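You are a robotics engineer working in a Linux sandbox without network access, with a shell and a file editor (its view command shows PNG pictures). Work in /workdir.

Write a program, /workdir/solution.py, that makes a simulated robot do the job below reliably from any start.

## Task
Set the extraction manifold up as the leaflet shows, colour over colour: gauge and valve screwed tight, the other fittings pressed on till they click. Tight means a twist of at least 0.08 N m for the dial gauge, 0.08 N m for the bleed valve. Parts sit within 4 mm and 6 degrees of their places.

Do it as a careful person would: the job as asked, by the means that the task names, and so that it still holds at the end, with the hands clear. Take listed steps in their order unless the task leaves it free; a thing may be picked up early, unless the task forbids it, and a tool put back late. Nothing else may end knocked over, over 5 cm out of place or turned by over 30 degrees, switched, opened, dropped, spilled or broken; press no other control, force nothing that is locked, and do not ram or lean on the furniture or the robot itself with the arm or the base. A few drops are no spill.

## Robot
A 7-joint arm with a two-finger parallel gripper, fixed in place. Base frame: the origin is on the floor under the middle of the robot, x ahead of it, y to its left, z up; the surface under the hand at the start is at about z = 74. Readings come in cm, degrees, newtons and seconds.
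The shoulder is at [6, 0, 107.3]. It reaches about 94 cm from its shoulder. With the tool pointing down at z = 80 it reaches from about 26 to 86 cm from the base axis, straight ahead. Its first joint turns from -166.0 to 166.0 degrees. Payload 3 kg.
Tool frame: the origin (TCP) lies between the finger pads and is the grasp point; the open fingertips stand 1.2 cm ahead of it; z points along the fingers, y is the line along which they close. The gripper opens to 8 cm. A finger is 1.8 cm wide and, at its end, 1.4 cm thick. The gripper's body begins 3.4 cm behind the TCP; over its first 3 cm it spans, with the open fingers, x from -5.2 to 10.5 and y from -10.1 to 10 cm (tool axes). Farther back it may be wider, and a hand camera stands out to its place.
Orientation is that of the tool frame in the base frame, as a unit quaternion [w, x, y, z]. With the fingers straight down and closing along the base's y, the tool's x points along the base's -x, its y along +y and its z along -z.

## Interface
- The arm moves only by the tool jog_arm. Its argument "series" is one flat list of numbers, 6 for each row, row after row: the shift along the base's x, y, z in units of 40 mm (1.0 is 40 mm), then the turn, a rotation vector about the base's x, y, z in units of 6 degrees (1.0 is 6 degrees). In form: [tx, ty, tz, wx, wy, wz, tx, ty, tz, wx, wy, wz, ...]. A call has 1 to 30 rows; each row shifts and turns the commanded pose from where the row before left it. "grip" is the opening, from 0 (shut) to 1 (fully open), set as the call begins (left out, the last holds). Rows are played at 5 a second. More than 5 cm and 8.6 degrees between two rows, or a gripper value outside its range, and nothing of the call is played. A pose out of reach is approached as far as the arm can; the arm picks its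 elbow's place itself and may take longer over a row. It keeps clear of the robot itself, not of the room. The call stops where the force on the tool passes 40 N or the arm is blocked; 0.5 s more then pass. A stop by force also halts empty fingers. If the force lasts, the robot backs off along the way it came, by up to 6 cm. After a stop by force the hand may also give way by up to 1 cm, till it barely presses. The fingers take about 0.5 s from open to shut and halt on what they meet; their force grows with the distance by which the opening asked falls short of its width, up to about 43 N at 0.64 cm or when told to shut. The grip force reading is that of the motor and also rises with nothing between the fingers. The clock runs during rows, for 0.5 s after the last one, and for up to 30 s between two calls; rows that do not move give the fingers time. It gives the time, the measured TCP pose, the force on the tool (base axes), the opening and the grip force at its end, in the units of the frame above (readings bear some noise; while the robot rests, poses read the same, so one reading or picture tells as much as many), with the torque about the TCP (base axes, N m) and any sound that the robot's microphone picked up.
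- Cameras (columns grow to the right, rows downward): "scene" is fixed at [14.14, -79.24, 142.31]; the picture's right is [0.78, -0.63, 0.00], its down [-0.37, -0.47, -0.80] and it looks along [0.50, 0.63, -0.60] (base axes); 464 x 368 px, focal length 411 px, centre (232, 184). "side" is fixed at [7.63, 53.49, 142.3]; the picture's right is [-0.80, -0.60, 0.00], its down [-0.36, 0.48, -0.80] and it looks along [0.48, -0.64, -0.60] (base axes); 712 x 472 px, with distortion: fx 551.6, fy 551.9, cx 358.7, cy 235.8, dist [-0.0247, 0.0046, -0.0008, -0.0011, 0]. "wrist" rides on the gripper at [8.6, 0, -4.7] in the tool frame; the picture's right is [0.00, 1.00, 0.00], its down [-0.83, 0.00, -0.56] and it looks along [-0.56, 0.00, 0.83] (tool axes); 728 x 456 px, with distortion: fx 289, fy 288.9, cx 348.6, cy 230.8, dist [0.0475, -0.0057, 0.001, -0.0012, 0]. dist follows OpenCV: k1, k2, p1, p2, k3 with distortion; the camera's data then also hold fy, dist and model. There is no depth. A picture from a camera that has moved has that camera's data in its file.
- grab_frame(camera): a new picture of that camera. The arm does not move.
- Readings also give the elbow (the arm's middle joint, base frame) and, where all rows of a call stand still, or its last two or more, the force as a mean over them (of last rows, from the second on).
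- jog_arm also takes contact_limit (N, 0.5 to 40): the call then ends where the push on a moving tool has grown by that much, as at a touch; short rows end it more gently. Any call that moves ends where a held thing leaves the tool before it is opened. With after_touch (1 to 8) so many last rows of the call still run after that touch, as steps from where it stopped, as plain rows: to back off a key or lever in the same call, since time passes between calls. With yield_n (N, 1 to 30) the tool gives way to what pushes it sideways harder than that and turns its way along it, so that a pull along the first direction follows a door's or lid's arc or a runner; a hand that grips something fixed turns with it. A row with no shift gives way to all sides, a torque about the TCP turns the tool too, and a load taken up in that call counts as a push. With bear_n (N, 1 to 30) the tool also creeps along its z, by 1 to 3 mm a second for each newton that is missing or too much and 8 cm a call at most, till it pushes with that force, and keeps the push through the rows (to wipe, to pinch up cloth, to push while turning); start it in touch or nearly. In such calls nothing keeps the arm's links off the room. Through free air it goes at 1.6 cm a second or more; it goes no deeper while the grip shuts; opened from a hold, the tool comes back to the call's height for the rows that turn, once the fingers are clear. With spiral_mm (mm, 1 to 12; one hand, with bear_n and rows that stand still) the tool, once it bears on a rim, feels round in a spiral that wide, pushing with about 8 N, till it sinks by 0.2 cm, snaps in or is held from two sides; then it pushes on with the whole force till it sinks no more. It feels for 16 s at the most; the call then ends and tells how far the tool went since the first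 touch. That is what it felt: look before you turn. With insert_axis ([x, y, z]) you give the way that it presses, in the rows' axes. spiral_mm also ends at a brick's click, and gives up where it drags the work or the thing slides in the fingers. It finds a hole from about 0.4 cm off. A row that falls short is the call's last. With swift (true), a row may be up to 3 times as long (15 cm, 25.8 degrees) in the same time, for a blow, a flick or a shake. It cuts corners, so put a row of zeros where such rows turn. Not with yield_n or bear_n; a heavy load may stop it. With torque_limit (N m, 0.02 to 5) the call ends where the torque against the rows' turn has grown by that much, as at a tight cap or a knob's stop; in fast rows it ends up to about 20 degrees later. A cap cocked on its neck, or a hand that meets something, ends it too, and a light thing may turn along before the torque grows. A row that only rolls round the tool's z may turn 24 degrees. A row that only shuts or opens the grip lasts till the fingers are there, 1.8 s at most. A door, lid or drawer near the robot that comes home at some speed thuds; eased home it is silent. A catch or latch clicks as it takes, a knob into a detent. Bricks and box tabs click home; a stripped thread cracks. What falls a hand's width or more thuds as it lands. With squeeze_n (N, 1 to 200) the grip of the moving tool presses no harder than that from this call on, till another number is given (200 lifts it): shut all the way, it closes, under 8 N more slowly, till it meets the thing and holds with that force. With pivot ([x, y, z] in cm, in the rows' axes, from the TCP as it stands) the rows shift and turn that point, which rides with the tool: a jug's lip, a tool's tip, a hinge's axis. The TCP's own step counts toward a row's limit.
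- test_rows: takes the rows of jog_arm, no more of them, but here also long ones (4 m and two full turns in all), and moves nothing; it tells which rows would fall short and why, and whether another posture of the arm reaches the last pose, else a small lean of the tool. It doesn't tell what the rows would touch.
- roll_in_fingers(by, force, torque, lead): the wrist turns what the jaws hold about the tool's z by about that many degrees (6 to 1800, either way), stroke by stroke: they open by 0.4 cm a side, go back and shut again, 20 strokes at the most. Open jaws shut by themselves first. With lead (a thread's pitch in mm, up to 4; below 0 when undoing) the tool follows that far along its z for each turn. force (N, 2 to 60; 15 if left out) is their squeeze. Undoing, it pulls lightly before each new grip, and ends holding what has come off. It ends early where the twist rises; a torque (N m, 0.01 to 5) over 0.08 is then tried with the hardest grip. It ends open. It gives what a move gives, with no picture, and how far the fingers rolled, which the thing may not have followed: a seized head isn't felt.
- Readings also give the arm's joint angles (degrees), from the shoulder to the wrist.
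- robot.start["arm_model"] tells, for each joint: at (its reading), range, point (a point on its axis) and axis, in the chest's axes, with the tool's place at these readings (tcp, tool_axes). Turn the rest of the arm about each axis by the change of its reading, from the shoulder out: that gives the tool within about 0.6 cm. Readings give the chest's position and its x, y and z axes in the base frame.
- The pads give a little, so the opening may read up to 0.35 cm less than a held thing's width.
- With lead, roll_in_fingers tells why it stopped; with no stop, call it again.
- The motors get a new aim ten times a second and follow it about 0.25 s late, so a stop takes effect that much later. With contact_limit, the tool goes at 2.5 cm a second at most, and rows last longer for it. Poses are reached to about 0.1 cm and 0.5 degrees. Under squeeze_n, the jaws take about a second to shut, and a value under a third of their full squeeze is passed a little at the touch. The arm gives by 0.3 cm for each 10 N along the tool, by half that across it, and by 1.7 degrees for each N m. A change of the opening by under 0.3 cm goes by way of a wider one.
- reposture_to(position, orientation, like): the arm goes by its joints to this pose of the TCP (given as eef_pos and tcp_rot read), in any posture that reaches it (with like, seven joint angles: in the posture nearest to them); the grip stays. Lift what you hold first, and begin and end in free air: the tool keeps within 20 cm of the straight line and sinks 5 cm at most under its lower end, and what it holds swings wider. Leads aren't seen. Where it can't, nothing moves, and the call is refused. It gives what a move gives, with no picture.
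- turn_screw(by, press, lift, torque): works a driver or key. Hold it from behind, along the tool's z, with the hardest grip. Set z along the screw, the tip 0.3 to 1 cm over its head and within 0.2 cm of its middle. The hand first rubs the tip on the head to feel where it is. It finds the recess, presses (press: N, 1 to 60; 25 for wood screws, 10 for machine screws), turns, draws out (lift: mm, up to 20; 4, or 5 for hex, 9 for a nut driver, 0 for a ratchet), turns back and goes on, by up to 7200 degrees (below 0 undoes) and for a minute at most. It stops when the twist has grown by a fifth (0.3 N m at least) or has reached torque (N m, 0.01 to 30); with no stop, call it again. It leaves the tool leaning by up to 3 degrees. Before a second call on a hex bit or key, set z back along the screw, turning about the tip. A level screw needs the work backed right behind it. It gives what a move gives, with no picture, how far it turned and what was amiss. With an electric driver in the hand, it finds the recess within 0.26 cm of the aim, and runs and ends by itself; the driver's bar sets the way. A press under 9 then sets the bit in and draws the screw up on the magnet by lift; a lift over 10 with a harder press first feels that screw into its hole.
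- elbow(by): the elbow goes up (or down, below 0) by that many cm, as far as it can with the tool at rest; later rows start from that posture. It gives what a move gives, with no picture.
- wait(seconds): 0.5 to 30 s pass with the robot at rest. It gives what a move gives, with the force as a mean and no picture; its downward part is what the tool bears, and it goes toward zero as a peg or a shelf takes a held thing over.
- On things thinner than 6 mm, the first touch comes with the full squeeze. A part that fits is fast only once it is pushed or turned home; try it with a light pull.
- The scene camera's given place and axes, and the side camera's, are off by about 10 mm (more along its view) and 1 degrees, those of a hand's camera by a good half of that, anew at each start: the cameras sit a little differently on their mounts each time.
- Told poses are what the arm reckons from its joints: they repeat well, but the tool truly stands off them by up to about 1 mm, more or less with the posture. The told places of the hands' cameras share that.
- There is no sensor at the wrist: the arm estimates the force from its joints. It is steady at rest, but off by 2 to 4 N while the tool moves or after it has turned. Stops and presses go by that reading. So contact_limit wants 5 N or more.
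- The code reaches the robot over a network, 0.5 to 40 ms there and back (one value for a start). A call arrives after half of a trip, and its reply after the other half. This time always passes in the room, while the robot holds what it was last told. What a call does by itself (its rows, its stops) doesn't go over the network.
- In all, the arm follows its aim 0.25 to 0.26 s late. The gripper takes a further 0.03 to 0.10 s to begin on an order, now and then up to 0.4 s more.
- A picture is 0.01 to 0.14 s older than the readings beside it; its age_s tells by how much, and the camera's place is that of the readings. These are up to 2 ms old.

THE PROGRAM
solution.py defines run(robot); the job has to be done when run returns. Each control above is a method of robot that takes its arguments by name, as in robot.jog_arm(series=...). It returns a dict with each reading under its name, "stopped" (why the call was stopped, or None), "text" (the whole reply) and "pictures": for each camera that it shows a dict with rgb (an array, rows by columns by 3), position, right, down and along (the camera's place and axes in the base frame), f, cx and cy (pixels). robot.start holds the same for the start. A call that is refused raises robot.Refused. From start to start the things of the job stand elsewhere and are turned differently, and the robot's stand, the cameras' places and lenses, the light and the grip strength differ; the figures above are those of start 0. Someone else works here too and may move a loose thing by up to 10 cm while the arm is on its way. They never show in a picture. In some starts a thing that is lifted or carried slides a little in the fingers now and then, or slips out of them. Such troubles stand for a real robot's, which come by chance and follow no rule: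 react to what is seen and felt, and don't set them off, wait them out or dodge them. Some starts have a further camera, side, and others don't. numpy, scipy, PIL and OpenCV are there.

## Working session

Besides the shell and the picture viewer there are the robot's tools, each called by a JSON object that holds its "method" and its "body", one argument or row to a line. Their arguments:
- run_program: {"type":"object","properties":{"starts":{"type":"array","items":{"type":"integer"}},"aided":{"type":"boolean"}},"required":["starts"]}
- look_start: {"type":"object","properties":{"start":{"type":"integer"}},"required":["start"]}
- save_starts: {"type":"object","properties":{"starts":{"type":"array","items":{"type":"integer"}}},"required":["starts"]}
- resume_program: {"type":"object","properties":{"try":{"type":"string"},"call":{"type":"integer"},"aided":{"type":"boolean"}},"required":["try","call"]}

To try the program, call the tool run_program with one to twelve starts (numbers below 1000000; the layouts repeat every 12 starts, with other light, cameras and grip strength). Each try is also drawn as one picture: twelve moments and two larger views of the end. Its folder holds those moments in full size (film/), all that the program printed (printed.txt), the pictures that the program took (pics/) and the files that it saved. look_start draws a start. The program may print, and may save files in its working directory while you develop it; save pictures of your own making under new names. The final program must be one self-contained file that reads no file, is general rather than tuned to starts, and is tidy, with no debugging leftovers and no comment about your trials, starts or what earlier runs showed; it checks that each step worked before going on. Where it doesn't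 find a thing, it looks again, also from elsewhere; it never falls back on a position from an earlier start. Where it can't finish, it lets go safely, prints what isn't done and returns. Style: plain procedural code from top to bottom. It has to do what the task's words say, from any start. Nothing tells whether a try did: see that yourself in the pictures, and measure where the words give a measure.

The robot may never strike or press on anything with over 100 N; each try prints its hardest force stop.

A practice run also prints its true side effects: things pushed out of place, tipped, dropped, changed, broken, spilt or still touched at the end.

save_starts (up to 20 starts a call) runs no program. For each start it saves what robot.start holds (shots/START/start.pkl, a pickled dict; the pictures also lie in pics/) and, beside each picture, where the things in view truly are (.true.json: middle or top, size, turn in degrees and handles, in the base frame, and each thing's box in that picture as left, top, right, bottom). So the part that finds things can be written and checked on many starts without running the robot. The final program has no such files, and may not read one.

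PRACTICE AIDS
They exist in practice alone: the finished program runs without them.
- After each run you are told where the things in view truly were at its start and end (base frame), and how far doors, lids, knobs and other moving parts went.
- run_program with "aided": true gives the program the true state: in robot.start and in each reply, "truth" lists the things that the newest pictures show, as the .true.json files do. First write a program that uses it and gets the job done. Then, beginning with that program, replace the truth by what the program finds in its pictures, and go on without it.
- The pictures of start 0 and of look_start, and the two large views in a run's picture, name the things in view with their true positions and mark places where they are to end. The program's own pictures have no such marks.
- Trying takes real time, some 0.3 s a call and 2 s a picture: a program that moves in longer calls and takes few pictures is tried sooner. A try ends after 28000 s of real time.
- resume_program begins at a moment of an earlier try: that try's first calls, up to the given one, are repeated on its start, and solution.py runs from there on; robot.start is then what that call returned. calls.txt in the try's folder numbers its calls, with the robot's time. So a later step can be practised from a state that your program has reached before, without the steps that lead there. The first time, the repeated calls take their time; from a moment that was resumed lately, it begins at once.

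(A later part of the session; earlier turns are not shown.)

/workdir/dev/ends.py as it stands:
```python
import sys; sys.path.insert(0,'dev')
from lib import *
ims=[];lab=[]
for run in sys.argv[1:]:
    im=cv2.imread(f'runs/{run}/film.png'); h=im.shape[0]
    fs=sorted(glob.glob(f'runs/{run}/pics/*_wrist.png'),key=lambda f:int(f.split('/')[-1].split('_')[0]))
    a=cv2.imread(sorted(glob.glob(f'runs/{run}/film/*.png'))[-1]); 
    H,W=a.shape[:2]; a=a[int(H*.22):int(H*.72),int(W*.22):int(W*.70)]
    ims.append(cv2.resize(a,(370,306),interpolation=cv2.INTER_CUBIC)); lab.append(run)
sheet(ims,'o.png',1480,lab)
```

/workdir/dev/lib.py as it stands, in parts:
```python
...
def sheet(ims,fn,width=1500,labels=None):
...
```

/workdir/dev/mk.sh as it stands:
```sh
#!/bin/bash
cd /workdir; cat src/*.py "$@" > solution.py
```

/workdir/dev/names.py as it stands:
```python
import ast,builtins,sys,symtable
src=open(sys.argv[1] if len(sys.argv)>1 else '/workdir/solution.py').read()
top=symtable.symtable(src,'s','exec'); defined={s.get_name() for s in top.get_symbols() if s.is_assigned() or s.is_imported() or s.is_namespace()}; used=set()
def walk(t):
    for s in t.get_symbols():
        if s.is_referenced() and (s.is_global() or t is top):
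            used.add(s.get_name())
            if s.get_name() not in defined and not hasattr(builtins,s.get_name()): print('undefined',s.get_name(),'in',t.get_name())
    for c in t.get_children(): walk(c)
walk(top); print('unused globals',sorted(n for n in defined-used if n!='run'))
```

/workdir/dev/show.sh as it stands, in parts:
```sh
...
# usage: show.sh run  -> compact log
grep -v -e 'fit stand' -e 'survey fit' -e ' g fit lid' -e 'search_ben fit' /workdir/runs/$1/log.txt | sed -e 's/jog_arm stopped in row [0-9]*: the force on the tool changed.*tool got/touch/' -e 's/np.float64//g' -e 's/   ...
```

```bash
cd /workdir && f(){ awk "/$2/{f=1} f{print} /$3/{if(f) exit}" runs/067_start$1/log.txt | grep -v "TRUTH \(rack\|gasket\|lid\|gauge\)\| g fit\|stays fit\|search_ben" | sed 's/stopped in row [0-9]*: the force on the tool changed.*tool got/touch/' | cut -c1-$4; }; echo 5015; f 5015 "DROP nipple" "SKIP" 120 | grep -v "inspected fit" | head -14; echo 5018; f 5018 "DROP nipple" "SKIP" 120 | grep -v "inspected fit"| head -12; echo 5017; f 5017 "DROP valve" "SKIP" 150 | grep -v "inspected fit\|touch \[\]" | head -48; grep -c slide_tank runs/067*/log.txt
```

```text
5015
[147|407]  * DROP nipple
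[149|411]    jog_arm None ['heard: thud'] F [1.1, -0.6, -0.2] w 2.32 []
[149|411]  * width 1.33 -> 2.32
[150|413]  * width 2.32 -> 0.0
[150|413]  ! bring nipple the nipple slipped out of the fingers
[150|413]  * find_stray nipple
[152|414]    TRUTH nipple [46.5, -37.1, 80.5] -97.0 -> [59.3, -21.1, 76.2] -109.0 0
[172|450]  ! find_stray nipple the nipple is nowhere to be seen
[174|455]    still_ther fit nipple 0.00 d [ 0.  0.  0. -0. -0. -0.] err [ 17.41 -10.93   1.2 ] yaw 12.4 tilt 0.2/0
[176|461]    still_ther fit nipple 0.00 d [ 0.  0.  0. -0. -0.  0.] err [ 17.38 -10.88   1.22] yaw 12.4 tilt 0.3/0
[176|461]  * find_stray nipple
[202|507]  * likeliest [83.5 18.2 81.7] tilt 21 bear 0 sup 0.19 true ([59.3, -21.1, 76.2], -109.0, 0) cpu 6.7
[202|507]  * inspected [85. 19. 78.] False
[206|525]  ! find_stray nipple the nipple is nowhere to be seen
5018
[148|404]  * DROP nipple
[150|408]    jog_arm None ['heard: thud'] F [-1.2, -0.2, -0.6] w 2.34 []
[150|408]  * width 1.34 -> 2.34
[151|409]  * width 2.34 -> 0.0
[151|409]  ! bring nipple the nipple slipped out of the fingers
[151|409]  * find_stray nipple
[153|411]    TRUTH nipple [53.0, -40.2, 80.5] -71.0 -> [62.0, -23.1, 76.2] -74.0 0
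[172|443]  * inspected [81. 14. 78.] False
[179|463]  * inspected [81. 13. 78.] False
[179|463]  ! find_stray nipple the nipple is nowhere to be seen
[183|469]    still_ther fit nipple 0.00 d [ 0.  0. -0. -0.  0.  0.] err [ 13.32 -13.9    1.17] yaw 2.6 tilt 0.2/0
[185|476]    still_ther fit nipple 0.00 d [-0.  0.  0. -0. -0.  0.] err [ 13.34 -13.9    1.14] yaw 2.6 tilt 0.2/0
5017
[133|308]  * DROP valve
[135|311]    jog_arm None ['heard: thud'] F [-1.3, -1.1, -2.3] w 3.31 []
[135|311]  * width 2.31 -> 3.31
[136|313]  * width 3.31 -> 0.0
[136|313]  ! bring valve the valve slipped out of the fingers
[136|313]  * find_stray valve
[138|314]    TRUTH valve [56.5, -37.8, 79.9] -101.0 -> [56.7, -23.9, 75.7] -96.0 0
[144|328]  * likeliest [ 56.8 -23.5  75.6] tilt 20 bear -89 sup 0.62 true ([56.7, -23.9, 75.7], -96.0, 0) cpu 6.8
[144|328]  * slide_tank -8.0 slid 0.0
[157|357]    TRUTH tank [54.4, -11.4, 79.7] -95.0 -> [55.1, -4.4, 79.7] -95.0 0
[157|357]  * slide_tank -8.0 slid -7.202484258713756
[169|379]    TRUTH tank [55.1, -4.4, 79.7] -95.0 -> [56.0, 2.7, 79.7] -95.0 0
[172|390]    still_ther fit valve 0.14 d [ 0.04 -0.03  0.04  1.34  0.7   0.  ] err [-0.3   0.05 -0.14] yaw 6.0 tilt 20.7/0
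[177|396]    picked w 2.3  heading -66 slant 0 lean 20 room -0.35 [90.   0.3]
[184|408]   sink 0.62 lateral [0.03 0.08]
[186|411]   sink 0.61 lateral [-0.08 -0.02]
[188|414]   sink 0.1 lateral [ 0.13 -0.05]
[189|434]    roll_in_fingers the grip shut on nothing ['heard: thud'] F [0.3, 1.0, 6.6] w 0.0 ['fingers rolled: 100.0']
[191|435]    TRUTH valve [59.0, -0.9, 90.8] -12.0 -> [80.8, 4.5, 75.0] -155.0 67
[191|435]    in_place fit valve 0.00 d [ 0.  0.  0.  0.  0. -0.] err [-21.63  -7.28  13.75] yaw 150.1 tilt 0.0/67
[191|435]  * not in_place err [-21.63  -7.28  13.75] yaw 150.1 tilt 0.0/67
[191|435]  ! attempt valve the valve does not get tight
[193|436]    still_ther fit valve 0.00 d [-0.03  0.01  0.02 -0.24 -0.51  0.  ] err [-21.55  -7.31  13.92] yaw 150.1 tilt 0.6/67
[193|436]  * find_stray valve
[202|458]  * likeliest [80.9  4.4 74.9] tilt 65 bear 156 sup 0.16 true ([80.8, 4.5, 75.0], -155.0, 67) cpu 6.5
[206|488]    still_ther fit valve 0.04 d [ 0.01  0.02 -0.08 -0.19  0.76  0.01] err [ 0.12  0.06 -0.19] yaw -54.1 tilt 65.9/67
[208|504]  ! pick valve the fingers did not get round the valve
[212|533]    still_ther fit valve 0.18 d [ 0.01 -0.03  0.01 -0.27 -0.98  0.01] err [ 0.07  0.01 -0.1 ] yaw -53.7 tilt 64.2/67
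[217|553]  * picked w 3.04 loose heading -87 slant 82 lean 30 room -0.63 [-101.23   -1.18]
[217|553]  * lay_down valve
[223|576]  * find_stray valve
[226|581]    TRUTH valve [80.9, 4.3, 78.0] -176.0 -> [63.5, 24.3, 75.2] 88.0 90
[233|600]  * likeliest [63.4 24.3 75.3] tilt 99 bear -6 sup 0.44 true ([63.5, 24.3, 75.2], 88.0, 90) cpu 7.3
[237|619]    still_ther fit valve 0.41 d [ 0.02 -0.14  0.1  -3.54  0.85  0.02] err [-0.02 -0.03  0.07] yaw 79.8 tilt 99.7/90
[242|626]  * picked w 2.31  heading -26 slant 64 lean 35 room 0.11 [256.1   0.3]
[249|643]  * set_in valve
[251|646]   sink 0.79 lateral [-0.07  0.03]
[253|648]   sink 0.76 lateral [0.12 0.02]
[255|651]   sink 0.84 lateral [-0.03 -0.  ]
[257|653]   sink 0.83 lateral [ 0.02 -0.04]
[259|656]   sink 0.82 lateral [0.   0.02]
[261|658]   sink 0.64 lateral [0.   0.02]
[263|662]   sink 0.19 lateral [ 0.02 -0.01]
[269|675]    TRUTH valve [58.4, -0.8, 90.7] -158.0 -> [57.8, -0.6, 89.0] -160.0 18
[269|675]    still_ther fit valve 0.50 d [-0.12 -0.23 -0.18  4.46  0.04  0.  ] err [ 0.1   0.38 -0.29] yaw 64.9 tilt 4.5/18
[274|681]    picked w 2.31  heading -4 slant 0 lean 4 room 0.04 [0.  0.3]
[278|686]   sink 0.4 lateral [-0.08  0.07]
[279|706]    roll_in_fingers the grip shut on nothing [] F [1.8, 1.3, 3.6] w 0.0 ['fingers rolled: 90.0']
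runs/067_start5014/log.txt:2
runs/067_start5015/log.txt:2
runs/067_start5016/log.txt:2
runs/067_start5017/log.txt:5
runs/067_start5018/log.txt:3
runs/067_start5019/log.txt:0
```

```bash
cd /workdir && awk '/DROP blue/{f=1} f' runs/067_start5017/log.txt | grep -v "inspected fit\|TRUTH\| g fit" | cut -c1-130 | head -30; grep -A28 "DROP right" runs/067_start5016/log.txt | grep -c . ; awk '/DROP right/{f=1} f{print} /mount red/{if(f) exit}' runs/067_start5016/log.txt | grep " \* \| ! \|sink" | cut -c1-130 | head -30
```

```text
[447|1004]  * DROP blue stopcock
[449|1007]    jog_arm None ['heard: thud'] F [1.0, -0.3, -1.9] w 3.28 []
[449|1007]  * width 2.27 -> 3.28
[450|1008]  * width 3.28 -> 0.0
[450|1008]  ! bring blue stopcock the blue stopcock slipped out of the fingers
[450|1008]  * find_stray blue stopcock
[456|1017]  * likeliest [ 49.6 -22.6  75.9] tilt 145 bear 66 sup 0.29 true  cpu 14.4
[456|1017]  * inspected [ 49. -22.  75.] False
[462|1040]  * likeliest [ 49.4 -22.5  75.4] tilt 143 bear 78 sup 0.32 true  cpu 15.8
[462|1040]  * slide_tank -8.0 slid -0.879026604022469
[464|1075]  * untwist [54.8, -33.5, -88.7] -> [0.1, -35.0, -0.1]
[466|1078]    stays fit lid 0.74 d [-0.05  0.07 -0.04  0.02 -0.02 -0.28] err [ 0.03  0.04 -0.12] yaw -0.2 tilt 0.2/0
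[468|1080]    stays fit lid 0.72 d [-0.    0.01  0.    0.02  0.03  0.03] err [ 0.03  0.05 -0.11] yaw -0.2 tilt 0.2/0
[474|1093] search_bench lid
[476|1097]    search_ben fit lid 0.83 d [ 0.06 -0.08  0.02 -0.02  0.    1.15] err [-0.03 -0.01 -0.1 ] yaw 0.2 tilt 0.0/0
[476|1097]    search_ben fit lid 0.14 d [ 0.61 -0.15  0.02  0.    0.01 -4.82] err [-0.02  1.94 -0.09] yaw 0.2 tilt 0.0/0
[476|1097]    search_ben fit lid 0.20 d [-0.16  0.48  0.02  0.    0.01  1.12] err [-0.02 -1.83 -0.1 ] yaw 0.1 tilt 0.0/0
[479|1109]    still_ther fit blue stopcock 0.13 d [ 0.02  0.    0.01 -0.02  0.86  0.53] 
[479|1109]  * find_stray blue stopcock
[489|1129]  * likeliest [ 49.7 -22.7  75.5] tilt 173 bear 22 sup 0.34 true  cpu 15.2
[493|1158]    still_ther fit blue stopcock 0.09 d [ 0.03  0.1  -0.02  2.07  0.16  0.19] 
[493|1158]  * find_stray blue stopcock
[503|1178]  * likeliest [ 49.6 -22.7  75.3] tilt 136 bear 56 sup 0.2 true  cpu 15.7
[503|1178]  * inspected [ 49. -22.  75.] False
[513|1213]  * likeliest [ 49.7 -22.5  74.8] tilt 72 bear 168 sup 0.36 true  cpu 15.4
[517|1241]    still_ther fit blue stopcock 0.28 d [-0.01  0.09  0.08  0.2   0.49  0.  ] 
[517|1241]  * find_stray blue stopcock
[520|1250]  * untwist [111.9, -30.8, -157.7] -> [1.2, -35.0, -1.0]
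[529|1268]  * likeliest [ 49.7 -22.7  75.5] tilt 172 bear 23 sup 0.31 true  cpu 15.9
[533|1297]    still_ther fit blue stopcock 0.07 d [ 0.06  0.07 -0.03  1.02  0.37  0.84] 
29
[192|487]  * DROP right stopper
[194|491]  * width 1.12 -> 2.12
[195|493]  * width 2.12 -> 0.0
[195|493]  ! bring right stopper the right stopper slipped out of the fingers
[195|493]  * find_stray right stopper
[201|500]  * likeliest [ 54.9 -22.9  74.5] tilt 91 bear -114 sup 1.0 true ([54.9, -22.9, 74.6], -26.0, 90) cpu 5.2
[201|500]  * slide_tank -8.0 slid 0.0
[222|562]  * hold [ 0.  -0.   0.2 -0.   0.   0. ] err [0.21 0.07 0.27] yaw 100.2 tilt 90.9/90
[222|562]  * picked w 1.15 loose heading -92 slant 91 lean 0 room 0.11 [195.    -1.02]
[222|562]  * lay_down right stopper
[227|581]  * find_stray right stopper
[237|601]  * likeliest [43.   8.1 74.6] tilt 98 bear -2 sup 0.98 true ([43.1, 8.0, 74.6], 89.0, 90) cpu 5.2
[241|619]  * find_stray right stopper
[251|640]  * likeliest [40.2  3.  74.5] tilt 88 bear 58 sup 0.96 true ([40.2, 3.0, 74.6], -32.0, 90) cpu 5.3
[260|667]  * picked w 1.12  heading 53 slant 54 lean 35 room 0.11 [104.99   0.3 ]
[268|686]   sink 0.08 lateral [0.13 0.02]
[269|688]  ! attempt right stopper the right stopper did not click
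[273|693]   sink 0.11 lateral [0.07 0.02]
[274|695]  ! attempt right stopper the right stopper did not click
[278|700]   sink 0.06 lateral [-0.02 -0.01]
[279|702]  ! attempt right stopper the right stopper did not click
[279|702]  * lay_down right stopper
[284|721]  * find_stray right stopper
[286|730]  * untwist [84.7, 54.7, -65.8] -> [-0.1, -35.1, 0.0]
[295|749]  * likeliest [43.3  7.5 74.6] tilt 88 bear 31 sup 1.0 true ([43.3, 7.4, 74.6], -60.0, 90) cpu 5.9
[304|775]  * picked w 1.1  heading 19 slant 53 lean 35 room 0.11 [103.82   0.3 ]
[312|794]   sink 0.05 lateral [ 0.01 -0.01]
[318|801]  * slide_tank 7.562460910769424 slid -7.562460910769424
[320|809]  * untwist [68.6, 37.5, -86.6] -> [0.4, -35.0, -0.4]
```

```bash
cd /workdir && dev/mk.sh && python3 dev/names.py && awk 'length>120' solution.py; python3 -m pyflakes solution.py 2>/dev/null; diff dev/solution_060.py solution.py | grep -c '^[<>]'; grep -n "_S\.\|truth\|open(\|pickle\|DROP" solution.py; cp solution.py dev/solution_068.py; cp -r src src_v9; wc -l solution.py
```

```text
unused globals []
96
1924 solution.py
```

{"method": "run_program", "body": {
  "starts": [6000,6001,6002,6003,6004,6005,6006,6007,6008,6009,6010,6011]
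}}

```text
start 6000: the program ran to its end; ended at 874 s after 456 calls; force stops 0; side effects: none; picture: runs/068_start6000/film.png
truly, at the start (base frame, cm): manifold tank middle [61.6, -10.0, 79.7], turned -110.0 degrees; collection rack middle [69.9, 18.8, 78.9], turned -88.0 degrees; tank gasket middle [56.4, 15.0, 74.5], turned -99.0 degrees; manifold lid middle [70.5, -36.2, 77.0], turned -108.0 degrees; red banded tube middle [85.6, 14.4, 78.9], turned -101.0 degrees; yellow banded tube middle [87.2, 23.1, 78.9], turned -101.0 degrees; green banded tube middle [84.8, 10.1, 78.9], turned -101.0 degrees; blue banded tube middle [86.4, 18.8, 78.9], turned -101.0 degrees; dial gauge middle [55.3, -33.6, 77.1], turned -113.0 degrees; bleed valve middle [52.3, -40.8, 76.9], turned -113.0 degrees; hose nipple middle [50.6, -44.8, 77.4], turned -113.0 degrees; port stopper middle [43.9, -46.8, 76.5], turned -113.0 degrees; port stopper middle [48.9, -48.9, 76.5], turned -113.0 degrees; red stopcock middle [48.6, -34.5, 77.2], turned -113.0 degrees; yellow stopcock middle [45.2, -42.6, 77.2], turned -113.0 degrees; green stopcock middle [50.3, -30.4, 77.2], turned -113.0 degrees
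truly, at the end (base frame, cm): manifold tank middle [61.6, -10.0, 79.7], turned -110.0 degrees; collection rack middle [61.8, -10.0, 79.9], turned -110.0 degrees; tank gasket middle [61.7, -10.0, 85.3], turned -110.0 degrees; manifold lid middle [61.7, -10.2, 86.3], turned -110.0 degrees; red banded tube middle [61.5, -4.8, 79.7], turned -109.0 degrees; yellow banded tube middle [60.5, -7.8, 79.7], turned -109.0 degrees; green banded tube middle [59.4, -10.7, 79.7], turned -92.0 degrees; blue banded tube middle [58.3, -13.9, 79.7], turned -109.0 degrees; dial gauge middle [66.8, -4.3, 89.0], turned -104.0 degrees; bleed valve middle [63.2, -14.3, 88.8], turned -102.0 degrees; hose nipple middle [61.5, -19.0, 89.3], turned -110.0 degrees; port stopper middle [62.5, -2.0, 88.4], turned 160.0 degrees; port stopper middle [57.1, -17.0, 88.4], turned -110.0 degrees; red stopcock middle [61.0, -4.8, 89.1], turned -109.0 degrees; yellow stopcock middle [60.0, -7.8, 89.1], turned -110.0 degrees; green stopcock middle [58.9, -10.8, 89.1], turned -110.0 degrees

start 6001: the program ran to its end; ended at 899 s after 457 calls; force stops 0; side effects: none; picture: runs/068_start6001/film.png
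truly, at the start (base frame, cm): manifold tank middle [54.4, -11.4, 79.7], turned -95.0 degrees; collection rack middle [69.3, 13.5, 78.9], turned -90.0 degrees; tank gasket middle [47.6, 17.5, 74.5], turned -102.0 degrees; manifold lid middle [69.1, -39.2, 77.0], turned -96.0 degrees; red banded tube middle [85.1, 14.2, 78.9], turned -95.0 degrees; yellow banded tube middle [85.9, 22.9, 78.9], turned -95.0 degrees; green banded tube middle [84.7, 9.8, 78.9], turned -95.0 degrees; blue banded tube middle [85.5, 18.5, 78.9], turned -95.0 degrees; dial gauge middle [57.9, -30.2, 77.1], turned -101.0 degrees; bleed valve middle [56.5, -37.8, 76.9], turned -101.0 degrees; hose nipple middle [55.6, -42.1, 77.4], turned -101.0 degrees; port stopper middle [49.5, -45.4, 76.5], turned -101.0 degrees; port stopper middle [54.8, -46.5, 76.5], turned -101.0 degrees; red stopcock middle [51.6, -32.4, 77.2], turned -101.0 degrees; yellow stopcock middle [49.9, -41.0, 77.2], turned -101.0 degrees; green stopcock middle [52.4, -28.1, 77.2], turned -101.0 degrees
truly, at the end (base frame, cm): manifold tank middle [54.4, -11.4, 79.7], turned -95.0 degrees; collection rack middle [54.5, -11.3, 79.9], turned -96.0 degrees; tank gasket middle [54.4, -11.4, 85.3], turned -95.0 degrees; manifold lid middle [54.5, -11.4, 86.3], turned -96.0 degrees; red banded tube middle [52.9, -6.4, 79.7], turned -96.0 degrees; yellow banded tube middle [52.7, -9.5, 79.7], turned -96.0 degrees; green banded tube middle [52.4, -12.6, 79.7], turned -113.0 degrees; blue banded tube middle [52.1, -15.9, 79.7], turned -95.0 degrees; dial gauge middle [58.0, -4.5, 89.0], turned -179.0 degrees; bleed valve middle [57.0, -15.0, 88.8], turned -99.0 degrees; hose nipple middle [56.5, -20.0, 89.3], turned -95.0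 degrees; port stopper middle [53.3, -3.2, 88.4], turned 175.0 degrees; port stopper middle [51.8, -19.1, 88.4], turned -5.0 degrees; red stopcock middle [52.6, -6.4, 89.1], turned -95.0 degrees; yellow stopcock middle [52.3, -9.5, 89.1], turned -95.0 degrees; green stopcock middle [51.9, -12.7, 89.1], turned -96.0 degrees

start 6002: the program ran to its end; ended at 902 s after 453 calls; force stops 0; side effects: none; picture: runs/068_start6002/film.png
truly, at the start (base frame, cm): manifold tank middle [59.5, -10.9, 79.7], turned -74.0 degrees; collection rack middle [69.2, 14.8, 78.9], turned -90.0 degrees; tank gasket middle [55.1, 19.0, 74.5], turned -102.0 degrees; manifold lid middle [70.8, -39.0, 77.0], turned -94.0 degrees; red banded tube middle [83.9, 11.1, 78.9], turned -84.0 degrees; yellow banded tube middle [83.0, 19.9, 78.9], turned -84.0 degrees; green banded tube middle [84.3, 6.7, 78.9], turned -84.0 degrees; blue banded tube middle [83.4, 15.5, 78.9], turned -84.0 degrees; dial gauge middle [49.2, -28.7, 77.1], turned -71.0 degrees; bleed valve middle [51.7, -36.1, 76.9], turned -71.0 degrees; hose nipple middle [53.1, -40.3, 77.4], turned -71.0 degrees; port stopper middle [49.4, -46.2, 76.5], turned -71.0 degrees; port stopper middle [54.5, -44.4, 76.5], turned -71.0 degrees; red stopcock middle [44.8, -33.8, 77.2], turned -71.0 degrees; yellow stopcock middle [47.6, -42.1, 77.2], turned -71.0 degrees; green stopcock middle [43.4, -29.6, 77.2], turned -71.0 degrees
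truly, at the end (base frame, cm): manifold tank middle [59.5, -10.9, 79.7], turned -74.0 degrees; collection rack middle [59.6, -10.7, 79.9], turned -74.0 degrees; tank gasket middle [59.6, -10.9, 85.3], turned -74.0 degrees; manifold lid middle [59.6, -11.0, 86.3], turned -74.0 degrees; red banded tube middle [56.5, -6.7, 79.7], turned -74.0 degrees; yellow banded tube middle [57.3, -9.8, 79.7], turned -74.0 degrees; green banded tube middle [58.2, -12.7, 79.7], turned -31.0 degrees; blue banded tube middle [59.1, -15.8, 79.7], turned -73.0 degrees; dial gauge middle [60.3, -3.3, 89.0], turned -70.0 degrees; bleed valve middle [63.2, -13.4, 88.8], turned -68.0 degrees; hose nipple middle [64.6, -18.2, 89.3], turned -74.0 degrees; port stopper middle [55.4, -3.8, 88.4], turned -164.0 degrees; port stopper middle [59.9, -19.2, 88.4], turned 16.0 degrees; red stopcock middle [55.9, -7.0, 89.1], turned -74.0 degrees; yellow stopcock middle [56.8, -10.1, 89.1], turned -74.0 degrees; green stopcock middle [57.7, -13.2, 89.1], turned -74.0 degrees

start 6003: the program ran to its end; ended at 881 s after 454 calls; force stops 0; side effects: none; picture: runs/068_start6003/film.png
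truly, at the start (base frame, cm): manifold tank middle [59.6, -10.2, 79.7], turned -94.0 degrees; collection rack middle [68.4, 15.3, 78.9], turned -88.0 degrees; tank gasket middle [43.1, 10.4, 74.5], turned -94.0 degrees; manifold lid middle [67.9, -38.7, 77.0], turned -114.0 degrees; red banded tube middle [86.0, 16.9, 78.9], turned -71.0 degrees; yellow banded tube middle [83.0, 25.1, 78.9], turned -71.0 degrees; green banded tube middle [87.5, 12.7, 78.9], turned -71.0 degrees; blue banded tube middle [84.5, 21.0, 78.9], turned -71.0 degrees; dial gauge middle [52.6, -28.2, 77.1], turned -102.0 degrees; bleed valve middle [50.9, -35.8, 76.9], turned -102.0 degrees; hose nipple middle [50.0, -40.1, 77.4], turned -102.0 degrees; port stopper middle [43.8, -43.3, 76.5], turned -102.0 degrees; port stopper middle [49.1, -44.4, 76.5], turned -102.0 degrees; red stopcock middle [46.2, -30.3, 77.2], turned -102.0 degrees; yellow stopcock middle [44.3, -38.9, 77.2], turned -102.0 degrees; green stopcock middle [47.1, -26.0, 77.2], turned -102.0 degrees
truly, at the end (base frame, cm): manifold tank middle [59.7, -10.2, 79.7], turned -94.0 degrees; collection rack middle [59.7, -10.0, 79.9], turned -94.0 degrees; tank gasket middle [59.7, -10.1, 85.3], turned -94.0 degrees; manifold lid middle [59.7, -10.3, 86.3], turned -94.0 degrees; red banded tube middle [58.0, -5.2, 79.7], turned -92.0 degrees; yellow banded tube middle [57.7, -8.3, 79.7], turned -94.0 degrees; green banded tube middle [57.5, -11.4, 79.7], turned -95.0 degrees; blue banded tube middle [57.3, -14.6, 79.7], turned -93.0 degrees; dial gauge middle [63.1, -3.3, 89.0], turned -178.0 degrees; bleed valve middle [62.3, -13.9, 88.8], turned -87.0 degrees; hose nipple middle [61.9, -18.8, 89.3], turned -94.0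 degrees; port stopper middle [58.3, -2.1, 88.4], turned 176.0 degrees; port stopper middle [57.2, -18.1, 88.4], turned -94.0 degrees; red stopcock middle [57.7, -5.3, 89.1], turned -94.0 degrees; yellow stopcock middle [57.4, -8.5, 89.1], turned -94.0 degrees; green stopcock middle [57.2, -11.7, 89.1], turned -94.0 degrees

start 6004: the program ran to its end; ended at 895 s after 462 calls; force stops 0; side effects: none; picture: runs/068_start6004/film.png
truly, at the start (base frame, cm): manifold tank middle [56.8, -9.4, 79.7], turned -70.0 degrees; collection rack middle [68.5, 17.8, 78.9], turned -93.0 degrees; tank gasket middle [52.9, 16.8, 74.5], turned -73.0 degrees; manifold lid middle [69.6, -37.5, 77.0], turned -117.0 degrees; red banded tube middle [86.1, 16.2, 78.9], turned -77.0 degrees; yellow banded tube middle [84.1, 24.8, 78.9], turned -77.0 degrees; green banded tube middle [87.1, 11.9, 78.9], turned -77.0 degrees; blue banded tube middle [85.1, 20.5, 78.9], turned -77.0 degrees; dial gauge middle [54.9, -29.9, 77.1], turned -103.0 degrees; bleed valve middle [53.1, -37.5, 76.9], turned -103.0 degrees; hose nipple middle [52.1, -41.8, 77.4], turned -103.0 degrees; port stopper middle [45.9, -44.8, 76.5], turned -103.0 degrees; port stopper middle [51.1, -46.1, 76.5], turned -103.0 degrees; red stopcock middle [48.5, -31.9, 77.2], turned -103.0 degrees; yellow stopcock middle [46.5, -40.4, 77.2], turned -103.0 degrees; green stopcock middle [49.5, -27.6, 77.2], turned -103.0 degrees
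truly, at the end (base frame, cm): manifold tank middle [56.8, -9.4, 79.7], turned -70.0 degrees; collection rack middle [56.6, -9.5, 79.9], turned -70.0 degrees; tank gasket middle [56.8, -9.4, 85.3], turned -70.0 degrees; manifold lid middle [56.9, -9.5, 86.3], turned -70.0 degrees; red banded tube middle [53.2, -5.7, 79.7], turned -67.0 degrees; yellow banded tube middle [54.3, -8.7, 79.7], turned -89.0 degrees; green banded tube middle [55.3, -11.5, 79.7], turned -72.0 degrees; blue banded tube middle [56.4, -14.7, 79.7], turned -70.0 degrees; dial gauge middle [57.1, -1.8, 89.0], turned -155.0 degrees; bleed valve middle [60.7, -11.7, 88.8], turned -63.0 degrees; hose nipple middle [62.3, -16.4, 89.3], turned -71.0 degrees; port stopper middle [52.3, -2.6, 88.4], turned -164.0 degrees; port stopper middle [57.7, -17.7, 88.4], turned 20.0 degrees; red stopcock middle [53.0, -5.8, 89.1], turned -71.0 degrees; yellow stopcock middle [54.1, -8.8, 89.1], turned -70.0 degrees; green stopcock middle [55.1, -11.8, 89.1], turned -71.0 degrees

start 6005: the program ran to its end; ended at 870 s after 456 calls; force stops 0; side effects: none; picture: runs/068_start6005/film.png
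truly, at the start (base frame, cm): manifold tank middle [58.1, -11.5, 79.7], turned -109.0 degrees; collection rack middle [69.1, 16.0, 78.9], turned -100.0 degrees; tank gasket middle [44.4, 15.9, 74.5], turned -84.0 degrees; manifold lid middle [71.4, -38.7, 77.0], turned -92.0 degrees; red banded tube middle [86.0, 13.3, 78.9], turned -77.0 degrees; yellow banded tube middle [84.0, 21.8, 78.9], turned -77.0 degrees; green banded tube middle [87.0, 9.0, 78.9], turned -77.0 degrees; blue banded tube middle [85.0, 17.6, 78.9], turned -77.0 degrees; dial gauge middle [58.3, -31.2, 77.1], turned -111.0 degrees; bleed valve middle [55.5, -38.5, 76.9], turned -111.0 degrees; hose nipple middle [53.9, -42.6, 77.4], turned -111.0 degrees; port stopper middle [47.2, -44.7, 76.5], turned -111.0 degrees; port stopper middle [52.3, -46.7, 76.5], turned -111.0 degrees; red stopcock middle [51.7, -32.3, 77.2], turned -111.0 degrees; yellow stopcock middle [48.5, -40.5, 77.2], turned -111.0 degrees; green stopcock middle [53.3, -28.2, 77.2], turned -111.0 degrees
truly, at the end (base frame, cm): manifold tank middle [58.2, -11.5, 79.7], turned -109.0 degrees; collection rack middle [58.2, -11.4, 79.9], turned -109.0 degrees; tank gasket middle [58.2, -11.5, 85.3], turned -109.0 degrees; manifold lid middle [58.2, -11.6, 86.3], turned -109.0 degrees; red banded tube middle [57.8, -6.2, 79.7], turned -109.0 degrees; yellow banded tube middle [56.9, -9.2, 79.7], turned -109.0 degrees; green banded tube middle [55.8, -12.1, 79.7], turned -108.0 degrees; blue banded tube middle [54.7, -15.2, 79.7], turned -119.0 degrees; dial gauge middle [63.2, -5.7, 89.0], turned 168.0 degrees; bleed valve middle [59.7, -15.7, 88.8], turned -101.0 degrees; hose nipple middle [58.1, -20.4, 89.3], turned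 -109.0 degrees; port stopper middle [58.9, -3.4, 88.4], turned 161.0 degrees; port stopper middle [53.7, -18.5, 88.4], turned -19.0 degrees; red stopcock middle [57.4, -6.2, 89.1], turned -109.0 degrees; yellow stopcock middle [56.4, -9.3, 89.1], turned -109.0 degrees; green stopcock middle [55.4, -12.3, 89.1], turned -109.0 degrees

start 6006: the program ran to its end; ended at 890 s after 453 calls; force stops 0; side effects: none; picture: runs/068_start6006/film.png
truly, at the start (base frame, cm): manifold tank middle [56.7, -11.1, 79.7], turned -62.0 degrees; collection rack middle [67.9, 16.5, 78.9], turned -90.0 degrees; tank gasket middle [50.4, 18.9, 74.5], turned -90.0 degrees; manifold lid middle [74.3, -34.6, 77.0], turned -89.0 degrees; red banded tube middle [85.2, 16.8, 78.9], turned -80.0 degrees; yellow banded tube middle [83.7, 25.5, 78.9], turned -80.0 degrees; green banded tube middle [86.0, 12.5, 78.9], turned -80.0 degrees; blue banded tube middle [84.5, 21.1, 78.9], turned -80.0 degrees; dial gauge middle [59.4, -32.6, 77.1], turned -89.0 degrees; bleed valve middle [59.6, -40.4, 76.9], turned -89.0 degrees; hose nipple middle [59.7, -44.8, 77.4], turned -89.0 degrees; port stopper middle [54.3, -49.3, 76.5], turned -89.0 degrees; port stopper middle [59.7, -49.2, 76.5], turned -89.0 degrees; red stopcock middle [53.7, -36.1, 77.2], turned -89.0 degrees; yellow stopcock middle [53.8, -44.9, 77.2], turned -89.0 degrees; green stopcock middle [53.6, -31.7, 77.2], turned -89.0 degrees
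truly, at the end (base frame, cm): manifold tank middle [56.7, -11.1, 79.7], turned -62.0 degrees; collection rack middle [56.7, -10.9, 79.9], turned -62.0 degrees; tank gasket middle [56.7, -11.1, 85.3], turned -62.0 degrees; manifold lid middle [56.7, -11.1, 86.3], turned -62.0 degrees; red banded tube middle [52.7, -7.7, 79.7], turned -62.0 degrees; yellow banded tube middle [54.2, -10.4, 79.7], turned -62.0 degrees; green banded tube middle [55.7, -13.2, 79.7], turned -20.0 degrees; blue banded tube middle [57.3, -16.1, 79.7], turned -61.0 degrees; dial gauge middle [55.7, -3.4, 89.0], turned -147.0 degrees; bleed valve middle [60.8, -12.8, 88.8], turned -57.0 degrees; hose nipple middle [63.1, -17.2, 89.3], turned -61.0 degrees; port stopper middle [51.1, -5.0, 88.4], turned -152.0 degrees; port stopper middle [58.7, -19.1, 88.4], turned -62.0 degrees; red stopcock middle [52.3, -8.0, 89.1], turned -61.0 degrees; yellow stopcock middle [53.8, -10.8, 89.1], turned -62.0 degrees; green stopcock middle [55.3, -13.6, 89.1], turned -62.0 degrees

start 6007: the program ran to its end; ended at 896 s after 458 calls; force stops 0; side effects: none; picture: runs/068_start6007/film.png
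truly, at the start (base frame, cm): manifold tank middle [55.8, -10.0, 79.7], turned -110.0 degrees; collection rack middle [69.5, 16.3, 78.9], turned -82.0 degrees; tank gasket middle [56.7, 14.5, 74.5], turned -91.0 degrees; manifold lid middle [71.9, -28.9, 77.0], turned -92.0 degrees; red banded tube middle [85.0, 15.1, 78.9], turned -97.0 degrees; yellow banded tube middle [86.1, 23.8, 78.9], turned -97.0 degrees; green banded tube middle [84.5, 10.7, 78.9], turned -97.0 degrees; blue banded tube middle [85.6, 19.4, 78.9], turned -97.0 degrees; dial gauge middle [54.5, -31.8, 77.1], turned -88.0 degrees; bleed valve middle [54.7, -39.6, 76.9], turned -88.0 degrees; hose nipple middle [54.9, -44.0, 77.4], turned -88.0 degrees; port stopper middle [49.6, -48.6, 76.5], turned -88.0 degrees; port stopper middle [55.0, -48.4, 76.5], turned -88.0 degrees; red stopcock middle [48.8, -35.4, 77.2], turned -88.0 degrees; yellow stopcock middle [49.1, -44.2, 77.2], turned -88.0 degrees; green stopcock middle [48.6, -31.0, 77.2], turned -88.0 degrees
truly, at the end (base frame, cm): manifold tank middle [55.9, -10.0, 79.7], turned -110.0 degrees; collection rack middle [56.0, -9.9, 79.9], turned -110.0 degrees; tank gasket middle [55.9, -10.0, 85.3], turned -110.0 degrees; manifold lid middle [55.9, -10.1, 86.3], turned -110.0 degrees; red banded tube middle [55.7, -4.8, 79.7], turned -92.0 degrees; yellow banded tube middle [54.7, -7.7, 79.7], turned -110.0 degrees; green banded tube middle [53.6, -10.7, 79.7], turned -68.0 degrees; blue banded tube middle [52.6, -13.7, 79.7], turned -110.0 degrees; dial gauge middle [61.0, -4.3, 89.0], turned 167.0 degrees; bleed valve middle [57.4, -14.3, 88.8], turned -107.0 degrees; hose nipple middle [55.6, -19.0, 89.3], turned -110.0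 degrees; port stopper middle [56.7, -1.9, 88.4], turned 160.0 degrees; port stopper middle [51.3, -16.9, 88.4], turned -110.0 degrees; red stopcock middle [55.3, -4.8, 89.1], turned -110.0 degrees; yellow stopcock middle [54.2, -7.8, 89.1], turned -110.0 degrees; green stopcock middle [53.1, -10.8, 89.1], turned -110.0 degrees

start 6008: the program ran to its end; ended at 893 s after 458 calls; force stops 0; side effects: none; picture: runs/068_start6008/film.png
truly, at the start (base frame, cm): manifold tank middle [61.6, -10.0, 79.7], turned -63.0 degrees; collection rack middle [68.3, 14.1, 78.9], turned -86.0 degrees; tank gasket middle [55.1, 18.2, 74.5], turned -85.0 degrees; manifold lid middle [64.9, -38.9, 77.0], turned -92.0 degrees; red banded tube middle [86.8, 12.6, 78.9], turned -78.0 degrees; yellow banded tube middle [84.9, 21.2, 78.9], turned -78.0 degrees; green banded tube middle [87.7, 8.3, 78.9], turned -78.0 degrees; blue banded tube middle [85.8, 16.9, 78.9], turned -78.0 degrees; dial gauge middle [49.4, -27.2, 77.1], turned -81.0 degrees; bleed valve middle [50.5, -34.9, 76.9], turned -81.0 degrees; hose nipple middle [51.2, -39.3, 77.4], turned -81.0 degrees; port stopper middle [46.5, -44.4, 76.5], turned -81.0 degrees; port stopper middle [51.8, -43.6, 76.5], turned -81.0 degrees; red stopcock middle [44.1, -31.4, 77.2], turned -81.0 degrees; yellow stopcock middle [45.4, -40.1, 77.2], turned -81.0 degrees; green stopcock middle [43.5, -27.1, 77.2], turned -81.0 degrees
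truly, at the end (base frame, cm): manifold tank middle [61.6, -10.0, 79.7], turned -63.0 degrees; collection rack middle [61.6, -9.8, 79.9], turned -63.0 degrees; tank gasket middle [61.7, -9.9, 85.3], turned -63.0 degrees; manifold lid middle [61.7, -9.9, 86.3], turned -63.0 degrees; red banded tube middle [57.7, -6.5, 79.7], turned -63.0 degrees; yellow banded tube middle [59.2, -9.2, 79.7], turned -63.0 degrees; green banded tube middle [60.5, -12.1, 79.7], turned -65.0 degrees; blue banded tube middle [62.0, -14.9, 79.7], turned -45.0 degrees; dial gauge middle [60.8, -2.2, 89.0], turned -57.0 degrees; bleed valve middle [65.7, -11.7, 88.8], turned -51.0 degrees; hose nipple middle [68.0, -16.1, 89.3], turned -63.0 degrees; port stopper middle [56.2, -3.8, 88.4], turned -152.0 degrees; port stopper middle [63.6, -17.9, 88.4], turned -62.0 degrees; red stopcock middle [57.3, -6.8, 89.1], turned -62.0 degrees; yellow stopcock middle [58.8, -9.6, 89.1], turned -62.0 degrees; green stopcock middle [60.2, -12.5, 89.1], turned -63.0 degrees

start 6009: the program ran to its end; ended at 942 s after 477 calls; force stops 0; side effects: none; picture: runs/068_start6009/film.png
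truly, at the start (base frame, cm): manifold tank middle [55.7, -9.8, 79.7], turned -94.0 degrees; collection rack middle [69.9, 9.8, 78.9], turned -90.0 degrees; tank gasket middle [55.3, 15.7, 74.5], turned -88.0 degrees; manifold lid middle [64.7, -39.4, 77.0], turned -86.0 degrees; red banded tube middle [84.2, 15.5, 78.9], turned -88.0 degrees; yellow banded tube middle [83.8, 24.3, 78.9], turned -88.0 degrees; green banded tube middle [84.3, 11.1, 78.9], turned -88.0 degrees; blue banded tube middle [84.0, 19.9, 78.9], turned -88.0 degrees; dial gauge middle [53.6, -27.8, 77.1], turned -108.0 degrees; bleed valve middle [51.1, -35.2, 76.9], turned -108.0 degrees; hose nipple middle [49.7, -39.3, 77.4], turned -108.0 degrees; port stopper middle [43.2, -41.8, 76.5], turned -108.0 degrees; port stopper middle [48.4, -43.5, 76.5], turned -108.0 degrees; red stopcock middle [47.0, -29.2, 77.2], turned -108.0 degrees; yellow stopcock middle [44.2, -37.5, 77.2], turned -108.0 degrees; green stopcock middle [48.3, -25.0, 77.2], turned -108.0 degrees
truly, at the end (base frame, cm): manifold tank middle [55.7, -9.8, 79.7], turned -94.0 degrees; collection rack middle [55.8, -9.7, 79.9], turned -94.0 degrees; tank gasket middle [55.7, -9.8, 85.3], turned -94.0 degrees; manifold lid middle [55.7, -9.8, 86.3], turned -94.0 degrees; red banded tube middle [54.2, -4.8, 79.7], turned -93.0 degrees; yellow banded tube middle [53.9, -8.0, 79.7], turned -94.0 degrees; green banded tube middle [53.8, -11.1, 79.7], turned -95.0 degrees; blue banded tube middle [53.4, -14.3, 79.7], turned -95.0 degrees; dial gauge middle [59.0, -2.9, 89.0], turned -177.0 degrees; bleed valve middle [58.2, -13.4, 88.8], turned -87.0 degrees; hose nipple middle [57.9, -18.4, 89.3], turned -94.0 degrees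; port stopper middle [54.3, -1.7, 88.4], turned -178.0 degrees; port stopper middle [53.1, -17.7, 88.4], turned -94.0 degrees; red stopcock middle [53.7, -4.9, 89.1], turned -94.0 degrees; yellow stopcock middle [53.4, -8.1, 89.1], turned -94.0 degrees; green stopcock middle [53.2, -11.2, 89.1], turned -95.0 degrees
Trouble: the gasket slipped out of the fingers.
Trouble: the arm was stopped in row 2: the held thing left the tool; the commanded pose is now the measured one.

start 6010: the program ran to its end; ended at 869 s after 456 calls; force stops 0; side effects: none; picture: runs/068_start6010/film.png
truly, at the start (base frame, cm): manifold tank middle [61.6, -9.6, 79.7], turned -100.0 degrees; collection rack middle [69.9, 13.5, 78.9], turned -91.0 degrees; tank gasket middle [53.8, 15.4, 74.5], turned -92.0 degrees; manifold lid middle [70.2, -35.1, 77.0], turned -85.0 degrees; red banded tube middle [85.3, 12.7, 78.9], turned -118.0 degrees; yellow banded tube middle [89.5, 20.5, 78.9], turned -118.0 degrees; green banded tube middle [83.2, 8.8, 78.9], turned -118.0 degrees; blue banded tube middle [87.4, 16.6, 78.9], turned -118.0 degrees; dial gauge middle [43.5, -16.0, 77.1], turned -67.0 degrees; bleed valve middle [46.5, -23.2, 76.9], turned -67.0 degrees; hose nipple middle [48.2, -27.2, 77.4], turned -67.0 degrees; port stopper middle [44.9, -33.4, 76.5], turned -67.0 degrees; port stopper middle [49.9, -31.3, 76.5], turned -67.0 degrees; red stopcock middle [39.5, -21.3, 77.2], turned -67.0 degrees; yellow stopcock middle [42.8, -29.5, 77.2], turned -67.0 degrees; green stopcock middle [37.8, -17.3, 77.2], turned -67.0 degrees
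truly, at the end (base frame, cm): manifold tank middle [61.6, -9.6, 79.7], turned -100.0 degrees; collection rack middle [61.8, -9.5, 79.9], turned -99.0 degrees; tank gasket middle [61.7, -9.5, 85.3], turned -100.0 degrees; manifold lid middle [61.6, -9.7, 86.3], turned -99.0 degrees; red banded tube middle [60.6, -4.5, 79.7], turned -99.0 degrees; yellow banded tube middle [60.1, -7.6, 79.7], turned -139.0 degrees; green banded tube middle [59.6, -10.7, 79.7], turned -99.0 degrees; blue banded tube middle [59.0, -13.9, 79.7], turned -119.0 degrees; dial gauge middle [65.5, -3.0, 89.0], turned -93.0 degrees; bleed valve middle [63.8, -13.5, 88.8], turned -95.0 degrees; hose nipple middle [62.9, -18.4, 89.3], turned -97.0 degrees; port stopper middle [60.9, -1.5, 88.4], turned 173.0 degrees; port stopper middle [58.3, -17.2, 88.4], turned -99.0 degrees; red stopcock middle [59.9, -4.5, 89.1], turned -100.0 degrees; yellow stopcock middle [59.4, -7.7, 89.1], turned -99.0 degrees; green stopcock middle [58.9, -10.9, 89.1], turned -99.0 degrees

start 6011: the program ran to its end; ended at 883 s after 453 calls; force stops 0; side effects: none; picture: runs/068_start6011/film.png
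truly, at the start (base frame, cm): manifold tank middle [62.4, -9.1, 79.7], turned -111.0 degrees; collection rack middle [71.7, 16.8, 78.9], turned -94.0 degrees; tank gasket middle [57.6, 15.9, 74.5], turned -86.0 degrees; manifold lid middle [62.3, -40.3, 77.0], turned -98.0 degrees; red banded tube middle [87.8, 15.3, 78.9], turned -80.0 degrees; yellow banded tube middle [86.3, 24.0, 78.9], turned -80.0 degrees; green banded tube middle [88.6, 11.0, 78.9], turned -80.0 degrees; blue banded tube middle [87.0, 19.6, 78.9], turned -80.0 degrees; dial gauge middle [48.0, -25.0, 77.1], turned -97.0 degrees; bleed valve middle [47.1, -32.7, 76.9], turned -97.0 degrees; hose nipple middle [46.5, -37.1, 77.4], turned -97.0 degrees; port stopper middle [40.7, -40.8, 76.5], turned -97.0 degrees; port stopper middle [46.0, -41.5, 76.5], turned -97.0 degrees; red stopcock middle [41.8, -27.7, 77.2], turned -97.0 degrees; yellow stopcock middle [40.8, -36.4, 77.2], turned -97.0 degrees; green stopcock middle [42.3, -23.3, 77.2], turned -97.0 degrees
truly, at the end (base frame, cm): manifold tank middle [62.4, -9.2, 79.7], turned -111.0 degrees; collection rack middle [62.6, -9.1, 79.9], turned -111.0 degrees; tank gasket middle [62.4, -9.1, 85.3], turned -111.0 degrees; manifold lid middle [62.4, -9.2, 86.3], turned -111.0 degrees; red banded tube middle [62.5, -4.0, 79.7], turned -112.0 degrees; yellow banded tube middle [61.2, -6.9, 79.7], turned -111.0 degrees; green banded tube middle [60.2, -9.8, 79.7], turned -110.0 degrees; blue banded tube middle [59.1, -12.8, 79.7], turned -111.0 degrees; dial gauge middle [67.7, -3.5, 89.0], turned 163.0 degrees; bleed valve middle [63.8, -13.4, 88.8], turned -103.0 degrees; hose nipple middle [62.0, -18.1, 89.3], turned -112.0 degrees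; port stopper middle [63.5, -1.0, 88.4], turned 159.0 degrees; port stopper middle [57.7, -16.0, 88.4], turned -111.0 degrees; red stopcock middle [61.9, -3.9, 89.1], turned -111.0 degrees; yellow stopcock middle [60.8, -6.9, 89.1], turned -111.0 degrees; green stopcock middle [59.6, -9.8, 89.1], turned -111.0 degrees
```

```bash
cd /workdir && cat > dev/endw.py <<'EOF'
import sys; sys.path.insert(0,'dev')
from lib import *
ims=[];lab=[]
for run in sys.argv[1:]:
    fs=sorted(glob.glob(f'runs/{run}/pics/*_wrist.png'),key=lambda f:int(f.split('/')[-1].split('_')[0]))
    a=cv2.imread(fs[-1])[::-1,::-1]
    ims.append(cv2.resize(a,(490,307),interpolation=cv2.INTER_AREA)); lab.append(run)
sheet(ims,'o2.png',1480,lab)
EOF
python3 dev/ends.py $(ls runs | grep '^068_') && python3 dev/endw.py $(ls runs | grep '^068_'); for r in runs/068_*; do echo $r $(wc -l < $r/printed.txt); done; cmp solution.py dev/solution_068.py && echo same
```

```text
runs/068_start6000 0
runs/068_start6001 0
runs/068_start6002 0
runs/068_start6003 0
runs/068_start6004 0
runs/068_start6005 0
runs/068_start6006 0
runs/068_start6007 0
runs/068_start6008 0
runs/068_start6009 2
runs/068_start6010 0
runs/068_start6011 0
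same
```

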